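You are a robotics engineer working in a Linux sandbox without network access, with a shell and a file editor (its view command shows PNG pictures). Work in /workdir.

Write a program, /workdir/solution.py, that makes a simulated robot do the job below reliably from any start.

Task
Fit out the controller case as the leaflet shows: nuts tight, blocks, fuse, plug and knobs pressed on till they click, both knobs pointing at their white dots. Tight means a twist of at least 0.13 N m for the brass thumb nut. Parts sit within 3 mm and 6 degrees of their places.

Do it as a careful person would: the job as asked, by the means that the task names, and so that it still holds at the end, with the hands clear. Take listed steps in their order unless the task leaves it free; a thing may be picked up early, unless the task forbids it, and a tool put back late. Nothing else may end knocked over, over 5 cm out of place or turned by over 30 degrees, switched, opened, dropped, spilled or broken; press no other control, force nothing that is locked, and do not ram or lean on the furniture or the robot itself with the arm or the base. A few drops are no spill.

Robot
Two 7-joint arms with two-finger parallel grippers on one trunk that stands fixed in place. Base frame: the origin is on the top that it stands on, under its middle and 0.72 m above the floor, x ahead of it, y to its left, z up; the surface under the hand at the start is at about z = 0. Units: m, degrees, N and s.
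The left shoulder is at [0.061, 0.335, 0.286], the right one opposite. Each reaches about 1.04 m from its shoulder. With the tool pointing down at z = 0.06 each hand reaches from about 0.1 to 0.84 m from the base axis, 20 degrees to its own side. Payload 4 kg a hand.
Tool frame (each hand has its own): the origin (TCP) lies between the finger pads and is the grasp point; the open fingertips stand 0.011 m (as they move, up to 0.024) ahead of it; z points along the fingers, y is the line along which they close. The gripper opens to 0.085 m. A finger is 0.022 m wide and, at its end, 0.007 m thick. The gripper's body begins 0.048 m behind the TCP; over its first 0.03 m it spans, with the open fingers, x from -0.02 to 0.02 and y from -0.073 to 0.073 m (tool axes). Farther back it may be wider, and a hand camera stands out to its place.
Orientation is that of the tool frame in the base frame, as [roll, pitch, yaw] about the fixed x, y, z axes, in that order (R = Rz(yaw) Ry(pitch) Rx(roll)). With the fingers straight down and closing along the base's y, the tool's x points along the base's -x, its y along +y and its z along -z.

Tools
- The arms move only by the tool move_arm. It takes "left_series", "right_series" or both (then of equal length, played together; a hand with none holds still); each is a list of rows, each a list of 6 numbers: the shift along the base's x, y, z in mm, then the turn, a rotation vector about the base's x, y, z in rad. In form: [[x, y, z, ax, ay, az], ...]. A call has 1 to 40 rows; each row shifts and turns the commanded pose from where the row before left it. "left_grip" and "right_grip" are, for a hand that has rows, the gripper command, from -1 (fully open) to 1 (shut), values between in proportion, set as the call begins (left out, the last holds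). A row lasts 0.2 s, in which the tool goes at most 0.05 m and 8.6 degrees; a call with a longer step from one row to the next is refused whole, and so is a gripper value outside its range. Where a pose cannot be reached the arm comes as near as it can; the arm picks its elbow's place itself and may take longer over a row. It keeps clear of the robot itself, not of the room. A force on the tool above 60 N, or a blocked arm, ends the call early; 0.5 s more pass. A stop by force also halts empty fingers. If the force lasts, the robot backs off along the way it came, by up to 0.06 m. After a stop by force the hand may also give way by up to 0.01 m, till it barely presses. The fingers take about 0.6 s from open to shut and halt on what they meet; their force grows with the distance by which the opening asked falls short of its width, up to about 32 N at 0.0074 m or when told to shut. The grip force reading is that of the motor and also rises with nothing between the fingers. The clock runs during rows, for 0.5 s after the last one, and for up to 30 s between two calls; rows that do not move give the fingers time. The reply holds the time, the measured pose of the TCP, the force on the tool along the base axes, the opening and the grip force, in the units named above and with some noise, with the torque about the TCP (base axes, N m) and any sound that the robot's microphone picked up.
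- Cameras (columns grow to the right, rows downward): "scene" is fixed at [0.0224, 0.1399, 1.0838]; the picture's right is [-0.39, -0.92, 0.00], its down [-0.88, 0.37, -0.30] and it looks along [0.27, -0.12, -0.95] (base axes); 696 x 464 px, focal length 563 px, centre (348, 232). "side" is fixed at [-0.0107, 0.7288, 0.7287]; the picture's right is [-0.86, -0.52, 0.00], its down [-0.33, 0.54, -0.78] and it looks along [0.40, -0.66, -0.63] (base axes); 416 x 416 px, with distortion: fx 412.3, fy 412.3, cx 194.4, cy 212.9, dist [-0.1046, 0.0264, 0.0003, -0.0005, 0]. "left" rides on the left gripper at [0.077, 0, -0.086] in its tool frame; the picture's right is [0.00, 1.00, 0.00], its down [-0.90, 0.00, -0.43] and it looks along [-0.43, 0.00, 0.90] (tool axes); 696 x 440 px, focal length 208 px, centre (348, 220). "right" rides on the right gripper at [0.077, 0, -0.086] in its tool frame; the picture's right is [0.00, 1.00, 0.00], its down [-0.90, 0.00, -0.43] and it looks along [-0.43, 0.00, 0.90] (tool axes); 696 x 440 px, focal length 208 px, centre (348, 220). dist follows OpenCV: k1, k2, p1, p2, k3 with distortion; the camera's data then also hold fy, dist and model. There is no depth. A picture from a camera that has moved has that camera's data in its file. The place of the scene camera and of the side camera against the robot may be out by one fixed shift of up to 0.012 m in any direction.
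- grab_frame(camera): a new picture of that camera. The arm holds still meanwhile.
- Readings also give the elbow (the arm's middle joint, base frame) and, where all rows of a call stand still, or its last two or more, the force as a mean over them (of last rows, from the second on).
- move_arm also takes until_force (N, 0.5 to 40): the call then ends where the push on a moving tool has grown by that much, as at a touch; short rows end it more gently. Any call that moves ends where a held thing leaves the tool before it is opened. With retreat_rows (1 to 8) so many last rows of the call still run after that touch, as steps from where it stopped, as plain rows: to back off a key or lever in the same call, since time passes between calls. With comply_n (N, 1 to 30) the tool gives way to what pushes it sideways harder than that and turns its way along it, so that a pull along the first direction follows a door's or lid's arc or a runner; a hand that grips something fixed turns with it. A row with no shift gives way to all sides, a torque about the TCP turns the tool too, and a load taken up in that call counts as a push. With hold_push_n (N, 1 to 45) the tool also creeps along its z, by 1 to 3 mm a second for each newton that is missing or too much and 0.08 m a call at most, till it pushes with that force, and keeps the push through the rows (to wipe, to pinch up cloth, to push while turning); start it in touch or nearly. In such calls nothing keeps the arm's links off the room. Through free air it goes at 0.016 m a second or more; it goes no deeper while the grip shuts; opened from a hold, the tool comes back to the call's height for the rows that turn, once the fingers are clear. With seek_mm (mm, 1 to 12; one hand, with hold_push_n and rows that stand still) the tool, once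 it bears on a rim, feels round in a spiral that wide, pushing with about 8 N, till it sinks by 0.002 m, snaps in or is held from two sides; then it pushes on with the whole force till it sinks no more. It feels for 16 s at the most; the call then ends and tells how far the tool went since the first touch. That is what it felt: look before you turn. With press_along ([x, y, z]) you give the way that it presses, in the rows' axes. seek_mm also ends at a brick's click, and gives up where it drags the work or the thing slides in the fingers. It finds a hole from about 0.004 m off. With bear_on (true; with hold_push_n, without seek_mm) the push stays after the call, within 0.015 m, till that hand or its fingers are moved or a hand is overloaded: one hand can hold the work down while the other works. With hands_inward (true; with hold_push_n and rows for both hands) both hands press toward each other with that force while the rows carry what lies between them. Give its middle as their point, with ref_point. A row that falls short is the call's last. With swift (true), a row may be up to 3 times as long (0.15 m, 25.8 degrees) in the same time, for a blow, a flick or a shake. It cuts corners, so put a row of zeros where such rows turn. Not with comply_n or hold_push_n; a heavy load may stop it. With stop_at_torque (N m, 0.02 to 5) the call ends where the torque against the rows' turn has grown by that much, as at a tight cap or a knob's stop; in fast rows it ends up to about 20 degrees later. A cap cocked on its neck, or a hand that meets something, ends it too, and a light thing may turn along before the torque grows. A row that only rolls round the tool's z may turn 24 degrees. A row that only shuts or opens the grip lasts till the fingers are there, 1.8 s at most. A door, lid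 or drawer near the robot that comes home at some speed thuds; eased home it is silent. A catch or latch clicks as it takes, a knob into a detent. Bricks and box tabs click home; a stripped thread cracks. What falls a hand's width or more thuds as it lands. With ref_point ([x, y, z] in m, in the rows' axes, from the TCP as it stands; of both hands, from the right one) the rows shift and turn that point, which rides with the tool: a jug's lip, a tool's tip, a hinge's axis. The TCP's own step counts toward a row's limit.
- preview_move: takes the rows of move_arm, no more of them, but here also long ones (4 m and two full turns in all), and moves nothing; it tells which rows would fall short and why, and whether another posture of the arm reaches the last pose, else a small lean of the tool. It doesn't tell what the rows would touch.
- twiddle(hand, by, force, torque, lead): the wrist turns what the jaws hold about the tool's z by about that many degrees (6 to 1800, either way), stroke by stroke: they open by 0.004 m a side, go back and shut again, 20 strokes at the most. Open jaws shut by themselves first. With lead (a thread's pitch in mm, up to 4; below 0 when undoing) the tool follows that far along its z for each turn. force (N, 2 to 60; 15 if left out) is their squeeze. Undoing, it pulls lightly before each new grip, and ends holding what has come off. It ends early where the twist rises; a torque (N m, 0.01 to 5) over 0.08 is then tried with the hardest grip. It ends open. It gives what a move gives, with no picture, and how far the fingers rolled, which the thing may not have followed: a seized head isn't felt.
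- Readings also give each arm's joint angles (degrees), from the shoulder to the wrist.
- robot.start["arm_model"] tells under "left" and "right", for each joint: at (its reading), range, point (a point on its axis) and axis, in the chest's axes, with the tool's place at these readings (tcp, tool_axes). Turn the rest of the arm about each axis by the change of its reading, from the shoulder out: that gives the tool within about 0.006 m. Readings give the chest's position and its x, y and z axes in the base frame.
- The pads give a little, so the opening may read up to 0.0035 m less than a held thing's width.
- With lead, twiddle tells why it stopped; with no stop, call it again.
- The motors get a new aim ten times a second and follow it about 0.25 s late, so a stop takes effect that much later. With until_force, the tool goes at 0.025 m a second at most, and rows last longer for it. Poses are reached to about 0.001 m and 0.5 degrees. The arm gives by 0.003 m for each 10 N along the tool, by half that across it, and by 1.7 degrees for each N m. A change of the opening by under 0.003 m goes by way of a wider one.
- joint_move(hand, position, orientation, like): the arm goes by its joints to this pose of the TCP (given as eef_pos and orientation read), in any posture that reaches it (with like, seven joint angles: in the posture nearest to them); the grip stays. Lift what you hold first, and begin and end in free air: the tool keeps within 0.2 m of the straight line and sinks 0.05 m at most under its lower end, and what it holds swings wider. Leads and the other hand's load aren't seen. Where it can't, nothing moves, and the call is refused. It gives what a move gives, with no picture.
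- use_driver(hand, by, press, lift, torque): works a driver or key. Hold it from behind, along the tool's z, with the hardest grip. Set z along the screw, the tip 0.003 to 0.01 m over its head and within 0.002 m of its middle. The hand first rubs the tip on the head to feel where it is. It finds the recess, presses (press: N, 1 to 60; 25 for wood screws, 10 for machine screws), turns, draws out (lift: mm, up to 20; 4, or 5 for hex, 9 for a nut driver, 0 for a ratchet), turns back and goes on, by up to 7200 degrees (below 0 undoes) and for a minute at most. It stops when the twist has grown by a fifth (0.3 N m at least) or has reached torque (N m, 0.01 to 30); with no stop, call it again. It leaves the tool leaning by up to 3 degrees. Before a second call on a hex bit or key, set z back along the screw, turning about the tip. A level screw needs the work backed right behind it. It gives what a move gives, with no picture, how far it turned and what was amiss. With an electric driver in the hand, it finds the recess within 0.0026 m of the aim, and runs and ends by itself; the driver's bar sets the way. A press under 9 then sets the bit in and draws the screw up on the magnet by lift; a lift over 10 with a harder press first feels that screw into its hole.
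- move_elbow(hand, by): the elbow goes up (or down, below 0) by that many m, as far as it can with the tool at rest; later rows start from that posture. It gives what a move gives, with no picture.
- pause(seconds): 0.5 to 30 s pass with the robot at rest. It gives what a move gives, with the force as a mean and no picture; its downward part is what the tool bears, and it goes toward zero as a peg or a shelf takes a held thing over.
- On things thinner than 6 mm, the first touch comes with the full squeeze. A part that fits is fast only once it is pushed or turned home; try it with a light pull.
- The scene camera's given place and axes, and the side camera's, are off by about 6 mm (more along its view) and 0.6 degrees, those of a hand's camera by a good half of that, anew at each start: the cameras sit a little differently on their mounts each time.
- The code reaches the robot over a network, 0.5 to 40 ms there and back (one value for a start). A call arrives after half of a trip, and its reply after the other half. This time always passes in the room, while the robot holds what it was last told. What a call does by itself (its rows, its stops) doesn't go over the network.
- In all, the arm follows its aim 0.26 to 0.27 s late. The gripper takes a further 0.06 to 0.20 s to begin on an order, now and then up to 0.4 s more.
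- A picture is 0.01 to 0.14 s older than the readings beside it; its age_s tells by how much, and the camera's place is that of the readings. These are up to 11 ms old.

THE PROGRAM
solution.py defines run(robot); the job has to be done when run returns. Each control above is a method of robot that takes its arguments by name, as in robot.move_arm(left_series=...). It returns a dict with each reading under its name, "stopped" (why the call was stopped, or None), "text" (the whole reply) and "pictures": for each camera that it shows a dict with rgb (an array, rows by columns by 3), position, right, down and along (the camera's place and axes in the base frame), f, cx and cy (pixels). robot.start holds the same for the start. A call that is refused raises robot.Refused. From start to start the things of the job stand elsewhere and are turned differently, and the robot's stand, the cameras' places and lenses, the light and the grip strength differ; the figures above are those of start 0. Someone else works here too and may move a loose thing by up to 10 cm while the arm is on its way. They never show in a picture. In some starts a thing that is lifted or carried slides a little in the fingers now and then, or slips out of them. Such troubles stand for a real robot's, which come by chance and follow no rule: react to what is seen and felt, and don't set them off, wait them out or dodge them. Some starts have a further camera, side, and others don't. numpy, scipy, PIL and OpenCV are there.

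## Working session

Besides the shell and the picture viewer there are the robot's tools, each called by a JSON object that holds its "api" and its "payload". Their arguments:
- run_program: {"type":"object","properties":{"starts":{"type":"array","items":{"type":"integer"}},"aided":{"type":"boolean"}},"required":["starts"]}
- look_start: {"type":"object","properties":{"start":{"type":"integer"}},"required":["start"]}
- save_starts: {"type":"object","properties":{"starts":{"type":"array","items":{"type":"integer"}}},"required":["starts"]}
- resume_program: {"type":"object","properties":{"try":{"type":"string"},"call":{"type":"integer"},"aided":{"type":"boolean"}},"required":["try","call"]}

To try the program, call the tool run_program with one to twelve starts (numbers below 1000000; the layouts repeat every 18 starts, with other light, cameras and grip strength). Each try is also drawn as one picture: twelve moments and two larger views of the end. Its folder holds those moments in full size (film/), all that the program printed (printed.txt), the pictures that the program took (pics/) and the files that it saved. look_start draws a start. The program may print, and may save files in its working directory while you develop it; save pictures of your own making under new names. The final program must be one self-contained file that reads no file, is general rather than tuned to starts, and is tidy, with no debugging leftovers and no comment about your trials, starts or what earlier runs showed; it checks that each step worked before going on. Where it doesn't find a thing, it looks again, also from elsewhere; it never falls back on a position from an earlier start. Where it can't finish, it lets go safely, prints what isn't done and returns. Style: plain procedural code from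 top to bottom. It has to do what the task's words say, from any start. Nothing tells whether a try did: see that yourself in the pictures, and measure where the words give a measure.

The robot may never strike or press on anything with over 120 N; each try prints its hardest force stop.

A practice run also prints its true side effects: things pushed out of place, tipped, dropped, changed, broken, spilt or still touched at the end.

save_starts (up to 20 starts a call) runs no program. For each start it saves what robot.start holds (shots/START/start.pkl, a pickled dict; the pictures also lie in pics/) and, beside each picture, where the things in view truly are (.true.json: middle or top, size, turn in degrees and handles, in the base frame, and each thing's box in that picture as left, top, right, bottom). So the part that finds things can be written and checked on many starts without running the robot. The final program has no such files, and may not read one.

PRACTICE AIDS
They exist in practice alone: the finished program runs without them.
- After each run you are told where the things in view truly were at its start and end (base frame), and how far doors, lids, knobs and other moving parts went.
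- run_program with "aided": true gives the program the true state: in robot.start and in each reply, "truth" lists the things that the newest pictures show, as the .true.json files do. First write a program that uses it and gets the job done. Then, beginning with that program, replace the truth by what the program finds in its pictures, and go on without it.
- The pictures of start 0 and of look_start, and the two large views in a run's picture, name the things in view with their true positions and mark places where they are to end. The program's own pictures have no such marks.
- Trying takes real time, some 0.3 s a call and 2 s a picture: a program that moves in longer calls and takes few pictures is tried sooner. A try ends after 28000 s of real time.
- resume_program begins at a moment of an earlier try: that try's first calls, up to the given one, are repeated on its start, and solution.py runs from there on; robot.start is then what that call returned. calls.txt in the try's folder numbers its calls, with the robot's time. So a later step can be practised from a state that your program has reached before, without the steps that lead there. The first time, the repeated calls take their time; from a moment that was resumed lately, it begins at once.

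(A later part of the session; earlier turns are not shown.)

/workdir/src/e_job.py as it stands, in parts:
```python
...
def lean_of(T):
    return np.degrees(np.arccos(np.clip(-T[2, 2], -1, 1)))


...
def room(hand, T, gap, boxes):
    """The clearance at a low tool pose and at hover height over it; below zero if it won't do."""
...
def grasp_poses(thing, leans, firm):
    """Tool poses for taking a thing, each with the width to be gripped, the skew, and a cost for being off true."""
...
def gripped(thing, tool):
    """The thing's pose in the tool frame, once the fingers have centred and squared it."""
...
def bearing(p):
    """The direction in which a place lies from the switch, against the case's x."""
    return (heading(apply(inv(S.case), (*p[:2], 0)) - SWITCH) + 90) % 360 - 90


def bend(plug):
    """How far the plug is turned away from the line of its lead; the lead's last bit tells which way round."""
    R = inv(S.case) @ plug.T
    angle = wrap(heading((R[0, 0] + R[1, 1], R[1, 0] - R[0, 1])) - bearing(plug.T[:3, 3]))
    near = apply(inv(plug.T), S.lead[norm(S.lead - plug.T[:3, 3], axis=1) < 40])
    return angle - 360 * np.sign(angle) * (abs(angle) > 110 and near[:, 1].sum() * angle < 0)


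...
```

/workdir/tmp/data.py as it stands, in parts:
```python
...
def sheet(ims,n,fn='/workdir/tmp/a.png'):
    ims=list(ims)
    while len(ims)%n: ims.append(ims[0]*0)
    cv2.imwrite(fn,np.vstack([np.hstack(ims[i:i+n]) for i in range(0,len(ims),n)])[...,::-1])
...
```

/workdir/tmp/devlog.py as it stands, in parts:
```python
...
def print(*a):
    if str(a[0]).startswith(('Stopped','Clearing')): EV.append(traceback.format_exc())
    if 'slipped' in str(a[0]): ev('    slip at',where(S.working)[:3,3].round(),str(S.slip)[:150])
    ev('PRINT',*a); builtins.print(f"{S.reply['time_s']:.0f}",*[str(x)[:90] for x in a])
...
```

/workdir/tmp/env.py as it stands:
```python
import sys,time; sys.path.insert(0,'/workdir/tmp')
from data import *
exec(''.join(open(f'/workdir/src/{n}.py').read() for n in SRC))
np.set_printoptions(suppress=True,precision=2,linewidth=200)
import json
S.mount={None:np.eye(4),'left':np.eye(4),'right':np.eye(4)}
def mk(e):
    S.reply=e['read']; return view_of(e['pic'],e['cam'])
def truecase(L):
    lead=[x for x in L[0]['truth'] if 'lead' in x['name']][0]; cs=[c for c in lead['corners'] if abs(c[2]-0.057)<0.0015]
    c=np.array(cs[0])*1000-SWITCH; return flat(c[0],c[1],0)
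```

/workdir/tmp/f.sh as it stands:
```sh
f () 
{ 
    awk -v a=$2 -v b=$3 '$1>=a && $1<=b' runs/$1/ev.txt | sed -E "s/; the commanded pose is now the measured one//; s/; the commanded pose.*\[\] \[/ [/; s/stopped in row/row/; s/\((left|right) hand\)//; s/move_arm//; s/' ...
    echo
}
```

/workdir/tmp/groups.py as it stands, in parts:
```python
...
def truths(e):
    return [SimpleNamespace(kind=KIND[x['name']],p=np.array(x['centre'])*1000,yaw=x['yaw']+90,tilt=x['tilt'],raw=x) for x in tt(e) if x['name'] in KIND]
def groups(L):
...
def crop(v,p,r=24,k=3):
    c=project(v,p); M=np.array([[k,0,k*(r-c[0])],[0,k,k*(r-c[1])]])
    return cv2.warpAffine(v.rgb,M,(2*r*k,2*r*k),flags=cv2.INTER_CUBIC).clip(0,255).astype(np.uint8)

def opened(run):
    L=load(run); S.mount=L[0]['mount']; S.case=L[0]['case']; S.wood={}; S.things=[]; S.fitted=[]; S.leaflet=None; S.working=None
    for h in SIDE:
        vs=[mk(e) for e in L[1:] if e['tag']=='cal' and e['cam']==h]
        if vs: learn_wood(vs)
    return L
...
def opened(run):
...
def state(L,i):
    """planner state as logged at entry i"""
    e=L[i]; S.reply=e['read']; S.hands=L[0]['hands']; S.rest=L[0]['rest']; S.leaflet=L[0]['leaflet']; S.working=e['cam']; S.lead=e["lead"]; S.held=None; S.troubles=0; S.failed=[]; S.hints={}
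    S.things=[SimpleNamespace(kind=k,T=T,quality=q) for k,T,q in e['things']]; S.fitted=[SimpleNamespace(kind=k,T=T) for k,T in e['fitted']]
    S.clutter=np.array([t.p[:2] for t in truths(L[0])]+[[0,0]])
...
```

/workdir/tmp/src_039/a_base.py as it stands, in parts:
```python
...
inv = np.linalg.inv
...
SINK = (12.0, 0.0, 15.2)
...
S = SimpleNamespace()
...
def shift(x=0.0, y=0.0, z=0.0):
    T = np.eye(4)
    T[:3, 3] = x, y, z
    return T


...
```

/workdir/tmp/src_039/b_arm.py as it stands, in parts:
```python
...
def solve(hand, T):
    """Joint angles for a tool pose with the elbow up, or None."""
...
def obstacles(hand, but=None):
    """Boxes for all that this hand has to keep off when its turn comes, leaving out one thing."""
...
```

```bash
cd /workdir; source tmp/f.sh; f 039_start97 1222 1350 | cut -c1-170; cat tmp/groups.py; ls runs/039_start97 runs/039_start97/film | head -40; for r in runs/0*_start*; do s=${r##*start}; if [ $((s%18)) = 7 ]; then echo $r $(tail -2 $r/printed.txt | tr '\n' ' ' | cut -c1-100) $(grep -c "pick plug" $r/ev.txt); fi; done
```

```text
1222 height_seen #126 0.36 knob[426, -39, 53] y0 t0 q1.41 (err [-0.7, 0.5, 1.6] -2 tilt 0) off [-0.4, 0.2, 1.6]
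1222 == fit plug
1232 inspect plug [456.0, 183.0, 7.0] #127+3 -> plug[456, 183, 7] y101 t90 q1.17 (err [0.2, 0.5, -0.5] 2 tilt 90) | others: []
1232 plan inf
1232 staging plug (605, left, 45, [394.0, 269.0, 12.0], 1.0, -232)
1232 pick plug left lean 45 cost 605 w21 g41 across 11 [4.3, 0.0, 25.0] e [7.0, -34.0, 4.0]
1250 confirm #130 left lean 45 plug[456, 184, 7] y98 t90 q1.34 (err [0.2, 0.5, -0.5] -1 tilt 90) moved [0.0, 0.1, 0.0] 
1257 shut 21.8 [454.7, 198.8, 28.2]
1275 {until_force: 3} -> row 8 : the force on the tool changed [] [407.5, 251.5, 24.7] F [-0.3, -0.5, 0.9] gap 20.9
1282 joint_move {} -> None [heard: thud] [497.3, 206.8, 129.2] F [-0.3, 0.7, 0.0] gap 30.4
1288 inspect plug [394.0, 269.0, 9.0] #131+3 -> plug[406, 239, 7] y141 t90 q1.36 (err [-0.4, 0.4, -0.5] 1 tilt 90) | others: []
1288 plan inf
1288 staging plug (855, right, 45, [400.0, 243.0, 12.0], 1.0, 22)
1288 pick plug right lean 45 cost 855 w21 g41 across 66 [4.3, 0.0, 25.0] e [32.0, -15.0, 4.0]
1312 confirm #134 right lean 45 plug[405, 240, 7] y141 t90 q1.20 (err [-1.0, 0.6, -0.5] 1 tilt 90) moved [-0.6, 0.2, 0.0] 
1320 shut 27.5 [391.1, 245.2, 27.9]
1325 REFUSED [75.0, 63.0, -2.0, 48.0, 46.0, 82.0, 67.0] [76.0, 43.0, 0.0, 95.0, 74.0, 36.0, -115.0]
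1339 {until_force: 3} -> row 4 : the force on the tool changed [] [378.9, 230.9, 36.5] F [-2.6, -3.4, 1.4] gap 21.8
1350 {} -> row 3 : the arm was blocked (hand on [] [317.1, 244.0, 80.2] F [-0.7, -9.5, -2.9] gap 29.9

# builds tmp/groups.pkl: light-weight list of 3-view groups, pre and hold pictures with truth
SRC=['a_base','b_arm','c_look','c_see','d_shape']+(['d_think'] if __import__('os').path.exists('/workdir/src/d_think.py') else [])+['d_where','e_job']
exec(open('/workdir/tmp/env.py').read())
KIND={'circuit board':'board','brass thumb nut':'nut','four-way terminal block':'block4','three-way terminal block':'block3','pointer knob':'knob','cube fuse':'fuse','switch plug':'plug'}
R20=['020_start%d'%s for s in (2,3,5,6,7,8,16,17)]
def truths(e):
    return [SimpleNamespace(kind=KIND[x['name']],p=np.array(x['centre'])*1000,yaw=x['yaw']+90,tilt=x['tilt'],raw=x) for x in tt(e) if x['name'] in KIND]
def groups(L):
    G={}
    for i,e in enumerate(L):
        if 'group' in e: G.setdefault(e['group'],[]).append(e)
    out=[]
    for g,es in G.items():
        kind=es[0]['tag'].split()[1]
        c=[t for e in es for t in truths(e) if t.kind==kind]
        if not c: continue
        t=min(c,key=lambda t:norm(t.p-es[0]['target']))
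        out.append((g,kind,t,es))
    return out
def crop(v,p,r=24,k=3):
    c=project(v,p); M=np.array([[k,0,k*(r-c[0])],[0,k,k*(r-c[1])]])
    return cv2.warpAffine(v.rgb,M,(2*r*k,2*r*k),flags=cv2.INTER_CUBIC).clip(0,255).astype(np.uint8)

def opened(run):
    L=load(run); S.mount=L[0]['mount']; S.case=L[0]['case']; S.wood={}; S.things=[]; S.fitted=[]; S.leaflet=None; S.working=None
    for h in SIDE:
        vs=[mk(e) for e in L[1:] if e['tag']=='cal' and e['cam']==h]
        if vs: learn_wood(vs)
    return L
def draw(v,kind,T,p=None,r=24,k=3,col=(255,0,255)):
    p=T[:3,3] if p is None else p
    im=crop(v,p,r,k).copy(); c=project(v,p); sh=SHAPE[kind]
    t=apply(inv(T),camera(v)[:3,3]); t/=norm(t); l,rr=sh[:,6:9]@t,sh[:,9:12]@t
    w=(np.abs((l>0)*1.-(rr>0))+sh[:,12]*np.clip(3*np.minimum(l,rr),0,1))*(t[2]<=sh[:,14])
    for q in (project(v,apply(T,sh[w>.3,:3]))-c+r)*k: cv2.circle(im,(int(round(q[0])),int(round(q[1]))),0,col,-1)
    return im
def scene(L,i):
    """state at log entry i"""
    lf=[x for e in L for x in (tt(e) if 'truth' in e and e['truth'] is not None else []) if 'leaflet' in x['name']][0]
    S.leaflet=flat(lf['centre'][0]*1000,lf['centre'][1]*1000,lf['yaw']+90)@shift(-96.5)
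    S.fitted=[SimpleNamespace(kind='board',T=S.case@shift(*BOARD_SEAT)@shift(*SINK))] if any(e['tag']=='board' for e in L[:i]) else []
def tilt_of(T): return np.degrees(np.arccos(np.clip(T[2,2],-1,1)))
def draw(v,kind,T,p=None,r=24,k=3,col=(255,0,255)):
    p=T[:3,3] if p is None else p
    im=crop(v,p,r,k).copy(); c=project(v,p); sh=SHAPE[kind]
    t=apply(inv(T),camera(v)[:3,3]); t/=norm(t); l,rr=sh[:,6:9]@t,sh[:,9:12]@t
    w=(np.abs((l>0)*1.-(rr>0))+sh[:,12]*np.clip(3*np.minimum(l,rr),0,1))*(t[2]<=sh[:,14])
    for s in sh[w>.3]:
        a,b=((project(v,apply(T,[s[:3]-s[3:6]/4,s[:3]+s[3:6]/4]))-c+r)*k).round().astype(int).clip(-999,9999)
        cv2.line(im,tuple(map(int,a)),tuple(map(int,b)),col,1)
    return im
_opened=opened
def opened(run):
    import os
    fn=f'/workdir/tmp/cal_{run}.pkl'; L=load(run)
    if not os.path.exists(fn):
        S.hands=L[0]['hands']; S.mount={None:np.eye(4),'left':np.eye(4),'right':np.eye(4)}
        c=calibrate([mk(e) for e in L[1:] if e['tag']=='cal'],L[0]['case']); print('cal',run,c[:2,3],heading(c[:2,0]).round(2)); pickle.dump((c,S.mount),open(fn,'wb'))
    S.case,S.mount=pickle.load(open(fn,'rb')); S.wood={}; S.things=[]; S.fitted=[]; S.leaflet=None; S.working=None
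    for h in SIDE:
        vs=[mk(e) for e in L[1:] if e['tag']=='cal' and e['cam']==h]
        if vs: learn_wood(vs)
    return L
def state(L,i):
    """planner state as logged at entry i"""
    e=L[i]; S.reply=e['read']; S.hands=L[0]['hands']; S.rest=L[0]['rest']; S.leaflet=L[0]['leaflet']; S.working=e['cam']; S.lead=e["lead"]; S.held=None; S.troubles=0; S.failed=[]; S.hints={}
    S.things=[SimpleNamespace(kind=k,T=T,quality=q) for k,T,q in e['things']]; S.fitted=[SimpleNamespace(kind=k,T=T) for k,T in e['fitted']]
    S.clutter=np.array([t.p[:2] for t in truths(L[0])]+[[0,0]])
def plot(sets,c,half=90,k=3):
    """top view and two side views of coloured point sets"""
    ims=[]
    for a,b in ((0,1),(0,2),(1,2)):
        im=np.full((2*half*k,2*half*k,3),255,np.uint8)
        for pts,col in sets:
            for p in pts: cv2.circle(im,(int((p[a]-c[a]+half)*k),int((half-p[b]+c[b])*k)),max(1,int(p[3]*k)) if len(p)>3 else 1,col,1)
        ims.append(im)
    return ims
runs/039_start97:
calls.txt
ev.txt
film
film.png
log.pkl
pics
pics.pkl
printed.txt
solution.py

runs/039_start97/film:
00_0s.png
01_58s.png
02_142s.png
03_218s.png
04_358s.png
05_553s.png
06_853s.png
07_1052s.png
08_1304s.png
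09_1617s.png
10_2208s.png
11_2468s.png
runs/012_start7 side board right [ 222. -476. 184.] t 197.5 done sim 209.7 wall 228.69987440109253
runs/015_start7 [True, True, True, True, True, True, False, False, False] sim 1262.5 wall 2662 0
runs/020_start7 sim 966.4 wall 1113 0
runs/021_start7
runs/027_start7 1041 Stopped because the nut couldn't be fitted. Not fitted: nut, block4, block3, block4, fuse, wall 0
runs/029_start7 2108 Stopped because the plug couldn't be fitted. Not fitted: plug. wall 2794 MB 350 0
runs/034_start25 1249 The case is fitted out. wall 1559 MB 346 4
runs/036_start43 1194 The case is fitted out. wall 1837 MB 349 2
runs/037_start61 1437 The case is fitted out. wall 2089 MB 383 3
runs/039_start97 2451 Stopped because the plug couldn't be fitted. Not fitted: plug. wall 3335 MB 366 20grep: runs/012_start7/ev.txt: No such file or directory
grep: runs/021_start7/ev.txt: No such file or directory
```

```bash
cd /workdir; cat src/d_shape.py
```

```text
# ---------------------------------------------------------------- shapes

def edges(corners, left, right, sharp=1, tone=0, step=2.5):
    """Samples along a line of corners: place, run, normals of the faces on either side, and looks.

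    A line that isn't sharp shows only on the outline; tone is 1 where its left is the brighter side.
    """
    samples = []
    for a, b in zip(corners, corners[1:]):
        a, run, count = np.array(a), np.subtract(b, a), int(np.ceil(norm(np.subtract(b, a)) / step))
        outward = np.cross(run / norm(run), left) if right is None else right
        samples += [np.r_[a + run * (i + 0.5) / count, run / count, left, outward, sharp, tone, 1]
                    for i in range(count)]
    return np.array(samples)


def ring(corners):
    return np.vstack([corners, corners[:1]])


def oblong(x, y):
    return np.array([[x, -y, 0], [x, y, 0], [-x, y, 0], [-x, -y, 0]]) / 2


def prism(corners, low, high, ribs=1.0, step=2.5):
    """The edges of an upright prism; ribs tells how much those between its sides show."""
    sides = np.cross(np.diff(ring(corners), axis=0), (0, 0, 1))
    sides /= norm(sides, axis=1, keepdims=True)
    return np.vstack([edges(ring(corners + (0, 0, high)), (0, 0, 1), None, step=step),
                      edges(ring(corners + (0, 0, low))[::-1], (0, 0, -1), None, step=step)]
                     + [edges([p + (0, 0, low), p + (0, 0, high)], sides[i - 1], sides[i], ribs, 0, step)
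                        for i, p in enumerate(corners)])


def mark(corners, T, tone, step=2.5, weight=1.0):
    """The border of a brighter (tone 1) or darker (tone -1) patch in the x-y plane of T."""
    return edges(apply(T, ring(corners)), T[:3, 2], T[:3, 2], weight, tone, step)


def band(corners, z, tone):
    """The line round a prism above which it is brighter."""
    normals = np.cross(np.diff(ring(corners), axis=0), (0, 0, 1))
    return np.vstack([edges(ring(corners)[i:i + 2] + (0, 0, z), n / norm(n), n / norm(n), 1, tone)
                      for i, n in enumerate(normals)])


def underside(z):
    return shift(z=z) @ turn("x", 180)


def block_shape(ways):
    length = 9.2 * ways + 1
    pieces = [prism(oblong(15, length), -10.5, 10.5), mark(oblong(8.4, length - 5), underside(-10.5), -1)]
    for y in 9.2 * (np.arange(ways) - (ways - 1) / 2):
        pieces.append(mark(circle(2.7, 8), shift(0, y, 10.5), 1))
        pieces += [mark(oblong(5, 5), shift(7.5 * s, y, 4) @ turn("y", 90 * s), -1) for s in (-1, 1)]
    return pieces


def nut_shape():
    collar = prism(circle(5.9, 12), -7.5, -3.5, 0)
    collar[:, 14] = 0.35
    return [prism(circle(8.8, 20), -3.2, 7.5, 0.4, 3), collar[collar[:, 2] < -4],
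            mark(circle(2.6, 8), shift(z=7.5), -1, weight=2.5), mark(circle(2.6, 8), underside(-7.5), -1, weight=2.5)]


def knob_shape():
    rim = ring(circle(5.3, 16, 9.5) * (-1, -1, 1))[1:-1]
    return [prism(circle(7.1, 16), -9.5, 9.5, 0, 3), band(circle(7.1, 16), 8, 1),
            edges(rim, (0, 0, 1), (0, 0, 1), 1, -1), mark(circle(3, 8), underside(-9.5), -1),
            edges([(-5.5, -0.9, 9.5), (0, -0.9, 9.5), (0, 0.9, 9.5), (-5.5, 0.9, 9.5)], (0, 0, 1), (0, 0, 1), 1, 1, 1)]


def board_shape():
    pieces = [edges(ring(oblong(203, 155)), (0, 0, 1), (0, 0, -1), step=8)]
    pieces += [mark(circle(7, 12), shift(*p), 1, 4) for p in RINGS]
    pieces += [mark(circle(2.85, 8), shift(*p), 1) for p in DOTS]
    pieces += [mark(oblong(7, 22.6 if y == 0 else 32), shift(-81, y, 7.7), 1, 4) for y in (-52, 0, 52)]
    pieces += [mark(circle(8, 12), shift(x, y, 33), 1, 4) for x, y in ((14, 39), (8, 60))]
    return [piece - np.r_[SINK, np.zeros(12)] for piece in pieces]


SHAPE = {kind: np.vstack(pieces).astype(np.float32) for kind, pieces in {
    "block4": block_shape(4), "block3": block_shape(3), "nut": nut_shape(), "knob": knob_shape(),
    "fuse": [prism(oblong(13, 16), -11, 11), band(oblong(13, 16), 8, 1), mark(oblong(1.8, 9), shift(z=11), -1),
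             mark(oblong(7, 10), underside(-11), -1)],
    "plug": [prism(oblong(13, 21), -9, 9), mark(oblong(7, 15), underside(-9), -1)],
    "board": board_shape(), "stud bar": [mark(oblong(30, 139), shift(-30, 0, 31), 0, 5)],
    "leaflet": [edges(apply(turn("y", -63) @ shift(148.5), ring(oblong(297, 420))), turn("y", -63)[:3, 2],
                      -turn("y", -63)[:3, 2], step=12)]}.items()}


# ---------------------------------------------------------------- colours and edges in a picture

# Hues against the bench's wood, as log(red / green) and log(yellow / blue).
HUES = {"wood": (0, 0), "green": (-0.33, -0.14), "pink": (0.33, -0.12), "brass": (0.06, 0.3),
        "grey": (-0.06, -0.18), "blue": (-0.2, -0.36), "orange": (0.26, 0.18)}
PAINT = {"block4": ["green"], "block3": ["green"], "fuse": ["pink", "white", "black"], "nut": ["brass"],
         "knob": ["black", "white"], "plug": ["white", "black"], "board": ["blue"], "leaflet": ["white"],
         "stud bar": ["white"]}
COLOURS = ("green", "pink", "brass", "black", "white")


def blur(image, sigma):
    return cv2.GaussianBlur(image, (0, 0), sigma)


def slopes(image):
    return [cv2.Sobel(image, cv2.CV_32F, *axis, scale=1 / 8) for axis in ((1, 0), (0, 1))]


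def tones(rgb):
    r, g, b = np.moveaxis(np.log(rgb + 15), -1, 0)
    return np.stack([(r + g + b) / 3, r - g, (r + g) / 2 - b], -1)


def learn_wood(views):
    """The colour of the bench beside the case, as this camera shows it."""
    points = apply(S.case, grid(np.arange(-150, 100, 10), np.r_[-260:-140:10, 150:260:10], [0]))[None]
    seen = [tones(sample(view.rgb, project(view, points)))[sample(view.free, project(view, points)) > 0.99]
            for view in views]
    S.wood[views[0].hand] = np.median(np.vstack(seen), axis=0)


def hues(view):
    """For each colour, how much each pixel looks like it; only thin things count as orange, the lead's colour."""
    if not view.hues:
        colour = tones(blur(view.rgb, 0.8)) - S.wood[view.hand]
        nearness = np.stack([-((colour[..., 1:] - np.float32(h)) ** 2).sum(2) / 0.012 for h in HUES.values()])
        nearness = np.exp(nearness - nearness.max(0))
        shares = dict(zip(HUES, nearness / nearness.sum(0)))
        wood = np.average(colour[..., 0], weights=shares["wood"] * view.free + 1e-6)
        shares["white"] = shares["grey"] * np.clip(1.6 + 3.5 * (colour[..., 0] - wood), 0, 1)
        shares["black"] = shares.pop("grey") - shares["white"]
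        broad = cv2.morphologyEx(shares["orange"], cv2.MORPH_OPEN, np.ones((11, 11))) > 0.3
        shares["orange"] *= cv2.dilate(broad.astype(np.uint8), np.ones((9, 9))) == 0
        view.hues = {name: (255 * share + 0.5).astype(np.uint8) for name, share in shares.items()}
    return view.hues


def hue(view, name):
    return hues(view)[name] / np.float32(255)


def window(view, p, radius):
    """The part of a view that shows what lies round a point."""
    pixels, size = project(view, p + grid(*[(-radius, radius)] * 3)), np.array(view.free.shape[::-1])
    low = np.clip(pixels.min(0), 0, size - 16).astype(int)
    high = np.clip(pixels.max(0), low + 16, size).astype(int)
    cut = np.s_[low[1]:high[1], low[0]:high[0]]
    part = dict(rgb=view.rgb[cut], free=view.free[cut], centre=view.centre - low, key=None,
                hues={name: share[cut] for name, share in hues(view).items()})
    return SimpleNamespace(**vars(view) | part)


def edge_maps(view, kind, sigma):
    """Per pixel: the run of edges (as a doubled angle), the slope of brightness, and that of the kind's paint."""
    if view.key != (kind, sigma):
        x, y = slopes(blur(tones(view.rgb), 0.7) * np.float32([1, 1.2, 1.2]))
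        energy = blur((x * x + y * y).sum(2), 2) + 0.02 ** 2
        run = np.dstack([(x * x - y * y).sum(2), 2 * (x * y).sum(2)]) / energy[..., None]
        run /= np.sqrt(norm(run, axis=2, keepdims=True) + 0.3)
        paint = slopes(blur(sum(hue(view, name) for name in PAINT[kind]), 0.7))
        maps = np.dstack([run, x[..., 0] / np.sqrt(energy), y[..., 0] / np.sqrt(energy), 2 * paint[0], 2 * paint[1]])
        view.maps = np.dstack([blur(maps * view.free[..., None], sigma) * (1 + sigma) ** 0.5, view.free])
        view.key = (kind, sigma)
    return view.maps


def evidence(kind, poses, views, sigma):
    """For each pose, in mm a view: how much of the shape's edges the views bear out, is in view, and faces them."""
    shape, sums = SHAPE[kind], 0
    for view in views:
        T = (inv(camera(view)) @ poses).astype(np.float32)
        place, run = (T[:, :3, :3] @ shape[:, i:i + 3].T for i in (0, 3))
        place += T[:, :3, 3:]
        toward = -(T[:, :3, 3:] * T[:, :3, :3]).sum(1)
        toward /= norm(toward, axis=1, keepdims=True)
        left, right = toward @ shape[:, 6:9].T, toward @ shape[:, 9:12].T
        u, v = (place[:, i] / np.maximum(place[:, 2], 1) for i in (0, 1))
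        du, dv = run[:, 0] - u * run[:, 2], run[:, 1] - v * run[:, 2]
        size = np.hypot(du, dv) + 1e-6
        du, dv = du / size, dv / size
        maps = np.moveaxis(sample(edge_maps(view, kind, sigma), np.stack([u, v], -1) * view.f + view.centre), -1, 0)
        rim = (left > 0).astype(np.float32) - (right > 0)
        weight = np.abs(rim) + shape[:, 12] * np.clip(3 * np.minimum(left, right), 0, 1)
        weight *= np.minimum(size, 1.3 * norm(shape[:, 3:6], axis=1)) * (toward[:, 2:] <= shape[:, 14])
        plain = maps[0] * (dv * dv - du * du) - 2 * maps[1] * du * dv
        signed = shape[:, 13] * (maps[2] * dv - maps[3] * du) + rim * (maps[4] * dv - maps[5] * du)
        answer = plain * (1 - 0.7 * np.abs(shape[:, 13])) + signed
        sums = sums + np.array([weight * maps[6] * answer, weight * maps[6], weight]).sum(2)
    return sums / len(views)


def merit(kind, poses, views, sigma):
    borne_out, in_view, _ = evidence(kind, poses, views, sigma)
    return borne_out - 0.5 * in_view


def rated(kind, T, views):
    """A thing at this pose; its quality is about 1.3 where it truly is, and under 0.6 elsewhere."""
    borne_out, in_view, facing = evidence(kind, T[None], views, 0.5)[:, 0]
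    return SimpleNamespace(kind=kind, T=T, merit=borne_out - 0.5 * in_view,
                           quality=borne_out / max(in_view, 0.55 * facing, 1))


def best_of(things):
    return max(things, key=lambda thing: thing.merit)


def polish(kind, T, views, spread, frame=np.eye(4), sigmas=(2, 1, 0.5)):
    """The thing at the pose near T that fits best; spread tells how far to try along and about the frame's axes."""
    spread, count = np.array(spread, float), 20 * np.count_nonzero(spread)
    for sigma in np.repeat(sigmas, 3):
        steps = np.r_[np.zeros((1, 6)), np.random.normal(size=(count, 6)) * spread]
        pivot = shift(*T[:3, 3]) @ shift(*-frame[:3, 3]) @ frame
        scores = merit(kind, pivot @ nudge(steps) @ inv(pivot) @ T, views, sigma)
        T = pivot @ nudge(steps[np.argsort(scores)[-4:]].mean(0)) @ inv(pivot) @ T
        spread *= 0.72
    return rated(kind, T, views)
```

```bash
cd /workdir; export OMP_NUM_THREADS=1 OPENBLAS_NUM_THREADS=1; grep -n "def sheet" -A14 tmp/*.py | head -30; cat > tmp/x1.py <<'E'
exec(open('/workdir/tmp/groups.py').read())
L=opened('039_start97')
ims=[]
for i in (127,128,129,131,132,133,154,155,156,176,177,178):
    e=L[i]; v=mk(e); t=[t for t in truths(e) if t.kind=='plug']
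    p=t[0].p if t else e['target']
    ims.append(crop(v,p,60,3))
sheet(ims,3) if False else None
rows_=[np.hstack(ims[i:i+3]) for i in range(0,12,3)]
cv2.imwrite('/workdir/tmp/a.png',np.vstack(rows_)[...,::-1])
print([x for x in tt(L[127]) if 'plug' in x['name'] or 'lead' in x['name']])
E
python tmp/x1.py
```

```text
tmp/data.py:13:def sheet(ims,n,fn='/workdir/tmp/a.png'):
tmp/data.py-14-    ims=list(ims)
tmp/data.py-15-    while len(ims)%n: ims.append(ims[0]*0)
tmp/data.py-16-    cv2.imwrite(fn,np.vstack([np.hstack(ims[i:i+n]) for i in range(0,len(ims),n)])[...,::-1])
tmp/data.py-17-RUNS=sorted([r.split('/')[-1] for r in glob.glob('/workdir/runs/01[23]_*')],key=lambda r:int(r.split('start')[1]))
tmp/data.py-18-def tt(e):
tmp/data.py-19-    t=e['truth']; return t['things'] if isinstance(t,dict) else t
cal 039_start97 [394.89  10.06] 0.12
[{'name': 'switch plug', 'centre': [0.456, 0.183, 0.007], 'size': [0.021, 0.013, 0.018], 'yaw': 9.0, 'tilt': 90, 'foot_top_z': [0.0, 0.013]}, {'name': 'orange switch lead', 'centre': [0.354, 0.149, 0.042], 'corners': [[0.277, 0.068, 0.057], [0.277, 0.068, 0.057], [0.456, 0.186, 0.025], [0.456, 0.187, 0.013]], 'top_z': 0.08}]
```

View /workdir/tmp/a.png

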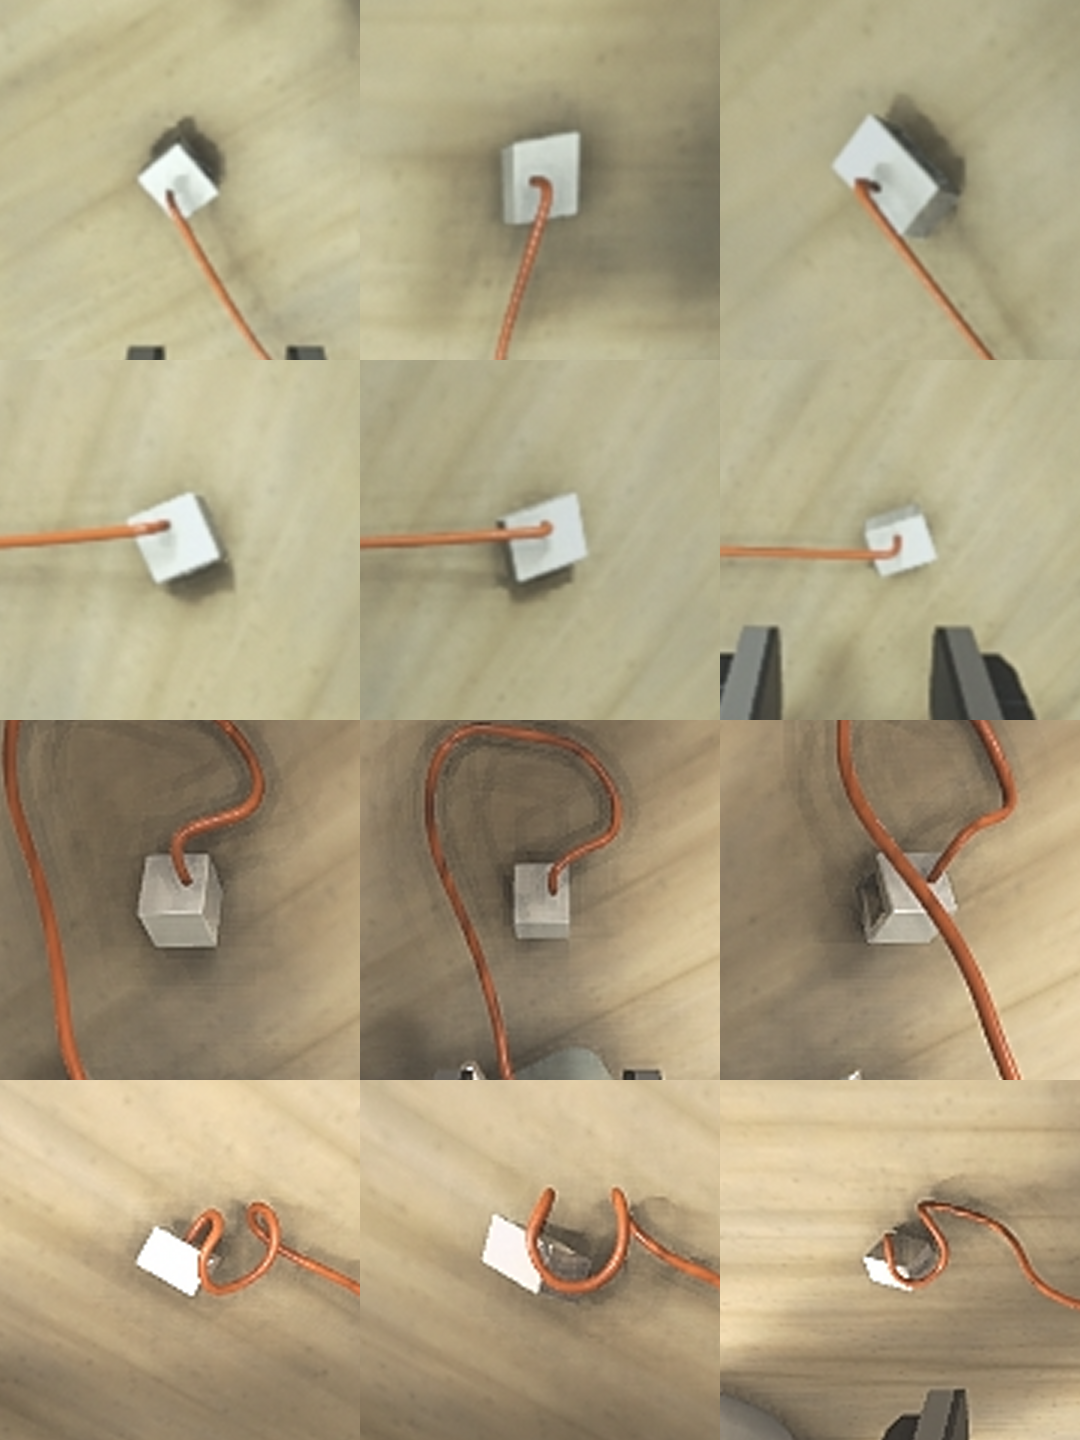

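```bash
cd /workdir; export OMP_NUM_THREADS=1 OPENBLAS_NUM_THREADS=1; cat > tmp/x2.py <<'E'
exec(open('/workdir/tmp/groups.py').read())
L=opened('039_start97')
state(L,130)
plug=[t for t in S.things if t.kind=='plug'][0]
print(plug.T.round(2))
seat=S.fitted[0].T@inv(shift(*SINK))@shift(66,48,9)
wound=bearing(plug.T[:3,3])+bend(plug); print('wound',wound,bearing(plug.T[:3,3]),bend(plug))
for lean in (45,-45,52,-52,58,-58,68,-68):
  for hand in S.hands:
    boxes=obstacles(hand,plug)
    for T,width,skew,cost in grasp_poses(plug,(lean,),True):
        g=gripped(plug,T); put=seat@inv(g)
        if lean_of(put)>50: continue
        q=solve(hand,T); qp=solve(hand,put)
        print(lean,hand,g[:3,3].round(),'lean put',round(lean_of(put)),'take',None if q is None else q.round(),round(room(hand,T,31,boxes),1),'put',None if qp is None else qp.round(),round(room(hand,put,29,boxes),1))
E
python tmp/x2.py
```

```text
[[ -0.    -0.98  -0.19 456.19]
 [  0.    -0.19   0.98 183.46]
 [ -1.     0.     0.     6.5 ]
 [  0.     0.     0.     1.  ]]
wound 100.63333599226914 32.98267227532497 67.65066371694417
45 left [ 7.  0. 22.] lean put 45 take [-13.  50.   0. 123. -81.  46. -10.] 12.5 put None -1.0
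45 left [ 5.  0. 24.] lean put 45 take [-13.  50.   0. 123. -80.  46. -10.] 12.5 put None -1.0
45 left [ 3.  0. 26.] lean put 45 take [-14.  50.   0. 123. -80.  46. -10.] 12.5 put None -1.0
45 left [ 1.  0. 29.] lean put 45 take [-14.  50.   0. 123. -79.  46. -10.] 12.5 put None -1.0
45 right [ 7.  0. 22.] lean put 45 take None -1.0 put [  66.   48.    0.  111.   92.   40. -150.] -1.0
45 right [ 5.  0. 24.] lean put 45 take None -1.0 put [  66.   48.    0.  111.   91.   40. -150.] -1.0
45 right [ 3.  0. 26.] lean put 45 take None -1.0 put [  66.   47.    0.  111.   91.   40. -149.] -1.0
45 right [ 1.  0. 29.] lean put 45 take None -1.0 put [  66.   47.    0.  111.   90.   40. -148.] -1.0
-45 left [-7.  0. 22.] lean put 45 take None -1.0 put [ 58.  45.   0. 131. 118.  43.   6.] -1.0
-45 left [-5.  0. 24.] lean put 45 take None -1.0 put [ 58.  44.   0. 131. 117.  42.   7.] -1.0
-45 left [-3.  0. 26.] lean put 45 take None -1.0 put [ 58.  44.   0. 131. 117.  42.   7.] -1.0
-45 left [-1.  0. 29.] lean put 45 take None -1.0 put [ 58.  43.   0. 131. 116.  42.   8.] -1.0
-45 right [-7.  0. 22.] lean put 45 take None -1.0 put [ 66.  48.   0. 111.  92.  40.  30.] -1.0
-45 right [-5.  0. 24.] lean put 45 take None -1.0 put [ 66.  48.   0. 111.  91.  40.  30.] -1.0
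-45 right [-3.  0. 26.] lean put 45 take None -1.0 put [ 66.  47.   0. 111.  91.  40.  31.] -1.0
-45 right [-1.  0. 29.] lean put 45 take None -1.0 put [ 66.  47.   0. 111.  90.  40.  32.] -1.0
52 left [ 8.  0. 21.] lean put 38 take [-17.  55.   0. 122. -81.  52.  -5.] -0.1 put [  54.   40.    0.  128.  111.   32. -162.] -1.0
52 left [ 6.  0. 24.] lean put 38 take [-17.  55.   0. 122. -81.  53.  -5.] -0.1 put [  54.   40.    0.  128.  110.   32. -161.] -1.0
52 left [ 4.  0. 26.] lean put 38 take [-18.  55.   0. 121. -80.  53.  -5.] -0.1 put [  54.   39.    0.  128.  110.   32. -160.] -1.0
52 left [ 3.  0. 28.] lean put 38 take [-18.  55.   0. 121. -80.  53.  -5.] -0.1 put [  54.   39.    0.  128.  109.   32. -159.] -1.0
52 right [ 8.  0. 21.] lean put 38 take None -1.0 put [  63.   45.    0.  109.   81.   34. -136.] -1.0
52 right [ 6.  0. 24.] lean put 38 take None -1.0 put [  63.   45.    0.  109.   80.   34. -135.] -1.0
52 right [ 4.  0. 26.] lean put 38 take None -1.0 put [  63.   45.    0.  109.   80.   34. -134.] -1.0
52 right [ 3.  0. 28.] lean put 38 take None -1.0 put [  63.   44.    0.  109.   79.   34. -133.] -1.0
-52 left [-8.  0. 21.] lean put 38 take None -1.0 put [ 54.  40.   0. 128. 111.  32.  18.] -1.0
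-52 left [-6.  0. 24.] lean put 38 take None -1.0 put [ 54.  40.   0. 128. 110.  32.  19.] -1.0
-52 left [-4.  0. 26.] lean put 38 take None -1.0 put [ 54.  39.   0. 128. 110.  32.  20.] -1.0
-52 left [-3.  0. 28.] lean put 38 take None -1.0 put [ 54.  39.   0. 128. 109.  32.  21.] -1.0
-52 right [-8.  0. 21.] lean put 38 take None -1.0 put [ 63.  45.   0. 109.  81.  34.  44.] -1.0
-52 right [-6.  0. 24.] lean put 38 take None -1.0 put [ 63.  45.   0. 109.  80.  34.  45.] -1.0
-52 right [-4.  0. 26.] lean put 38 take None -1.0 put [ 63.  45.   0. 109.  80.  34.  46.] -1.0
-52 right [-3.  0. 28.] lean put 38 take None -1.0 put [ 63.  44.   0. 109.  79.  34.  47.] -1.0
58 left [ 9.  0. 20.] lean put 32 take [-20.  59.   0. 120. -80.  58.  -1.] -14.0 put [  50.   38.    0.  124.   99.   24. -145.] -1.0
58 left [ 7.  0. 23.] lean put 32 take [-20.  59.   0. 120. -80.  58.  -1.] -14.0 put [  50.   38.    0.  124.   98.   24. -144.] -1.0
58 left [ 5.  0. 25.] lean put 32 take [-21.  59.   0. 120. -79.  58.  -1.] -14.0 put [  50.   37.    0.  124.   97.   24. -143.] -1.0
58 left [ 4.  0. 28.] lean put 32 take [-21.  59.   0. 120. -79.  58.  -2.] -14.0 put [  50.   37.    0.  124.   95.   24. -141.] -1.0
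58 right [ 9.  0. 20.] lean put 32 take None -1.0 put [  60.   44.    0.  106.   67.   30. -119.] -1.0
58 right [ 7.  0. 23.] lean put 32 take None -1.0 put [  60.   43.    0.  106.   66.   30. -118.] -1.0
58 right [ 5.  0. 25.] lean put 32 take None -1.0 put [  60.   43.    0.  106.   66.   30. -117.] -1.0
58 right [ 4.  0. 28.] lean put 32 take None -1.0 put [  60.   43.    0.  106.   65.   30. -117.] -1.0
-58 left [-9.  0. 20.] lean put 32 take None -1.0 put [ 50.  38.   0. 124.  99.  24.  35.] -1.0
-58 left [-7.  0. 23.] lean put 32 take None -1.0 put [ 50.  38.   0. 124.  98.  24.  36.] -1.0
-58 left [-5.  0. 25.] lean put 32 take None -1.0 put [ 50.  37.   0. 124.  97.  24.  37.] -1.0
-58 left [-4.  0. 28.] lean put 32 take None -1.0 put [ 50.  37.   0. 124.  95.  24.  39.] -1.0
-58 right [-9.  0. 20.] lean put 32 take None -1.0 put [ 60.  44.   0. 106.  67.  30.  61.] -1.0
-58 right [-7.  0. 23.] lean put 32 take None -1.0 put [ 60.  43.   0. 106.  66.  30.  62.] -1.0
-58 right [-5.  0. 25.] lean put 32 take None -1.0 put [ 60.  43.   0. 106.  66.  30.  63.] -1.0
-58 right [-4.  0. 28.] lean put 32 take None -1.0 put [ 60.  43.   0. 106.  65.  30.  63.] -1.0
68 left [ 9.  0. 19.] lean put 22 take [-24.  67.   0. 116. -78.  67.   3.] -1.0 put [ 44.  36.   0. 117.  56.  18. -97.] -1.0
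68 left [ 8.  0. 21.] lean put 22 take [-24.  67.   0. 116. -78.  67.   3.] -1.0 put [ 44.  36.   0. 117.  55.  19. -96.] -1.0
68 left [ 7.  0. 24.] lean put 22 take [-25.  67.   0. 116. -77.  67.   3.] -1.0 put [ 44.  36.   0. 117.  54.  19. -95.] -1.0
68 left [ 6.  0. 27.] lean put 22 take [-25.  67.   0. 116. -77.  67.   3.] -1.0 put [ 44.  35.   0. 117.  53.  19. -93.] -1.0
68 right [ 9.  0. 19.] lean put 22 take None -1.0 put [ 54.  43.   0. 100.  38.  30. -86.] -1.0
68 right [ 8.  0. 21.] lean put 22 take None -1.0 put [ 54.  43.   0.  99.  38.  30. -86.] -1.0
68 right [ 7.  0. 24.] lean put 22 take None -1.0 put [ 54.  42.   0.  99.  37.  30. -85.] -1.0
68 right [ 6.  0. 27.] lean put 22 take None -1.0 put [ 54.  42.   0.  99.  37.  31. -85.] -1.0
-68 left [-9.  0. 19.] lean put 22 take None -1.0 put [ 44.  36.   0. 117.  56.  18.  83.] -1.0
-68 left [-8.  0. 21.] lean put 22 take None -1.0 put [ 44.  36.   0. 117.  55.  19.  84.] -1.0
-68 left [-7.  0. 24.] lean put 22 take None -1.0 put [ 44.  36.   0. 117.  54.  19.  85.] -1.0
-68 left [-6.  0. 27.] lean put 22 take None -1.0 put [ 44.  35.   0. 117.  53.  19.  87.] -1.0
-68 right [-9.  0. 19.] lean put 22 take None -1.0 put [ 54.  43.   0. 100.  38.  30.  94.] -1.0
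-68 right [-8.  0. 21.] lean put 22 take None -1.0 put [54. 43.  0. 99. 38. 30. 94.] -1.0
-68 right [-7.  0. 24.] lean put 22 take None -1.0 put [54. 42.  0. 99. 37. 30. 95.] -1.0
-68 right [-6.  0. 27.] lean put 22 take None -1.0 put [54. 42.  0. 99. 37. 31. 95.] -1.0
```

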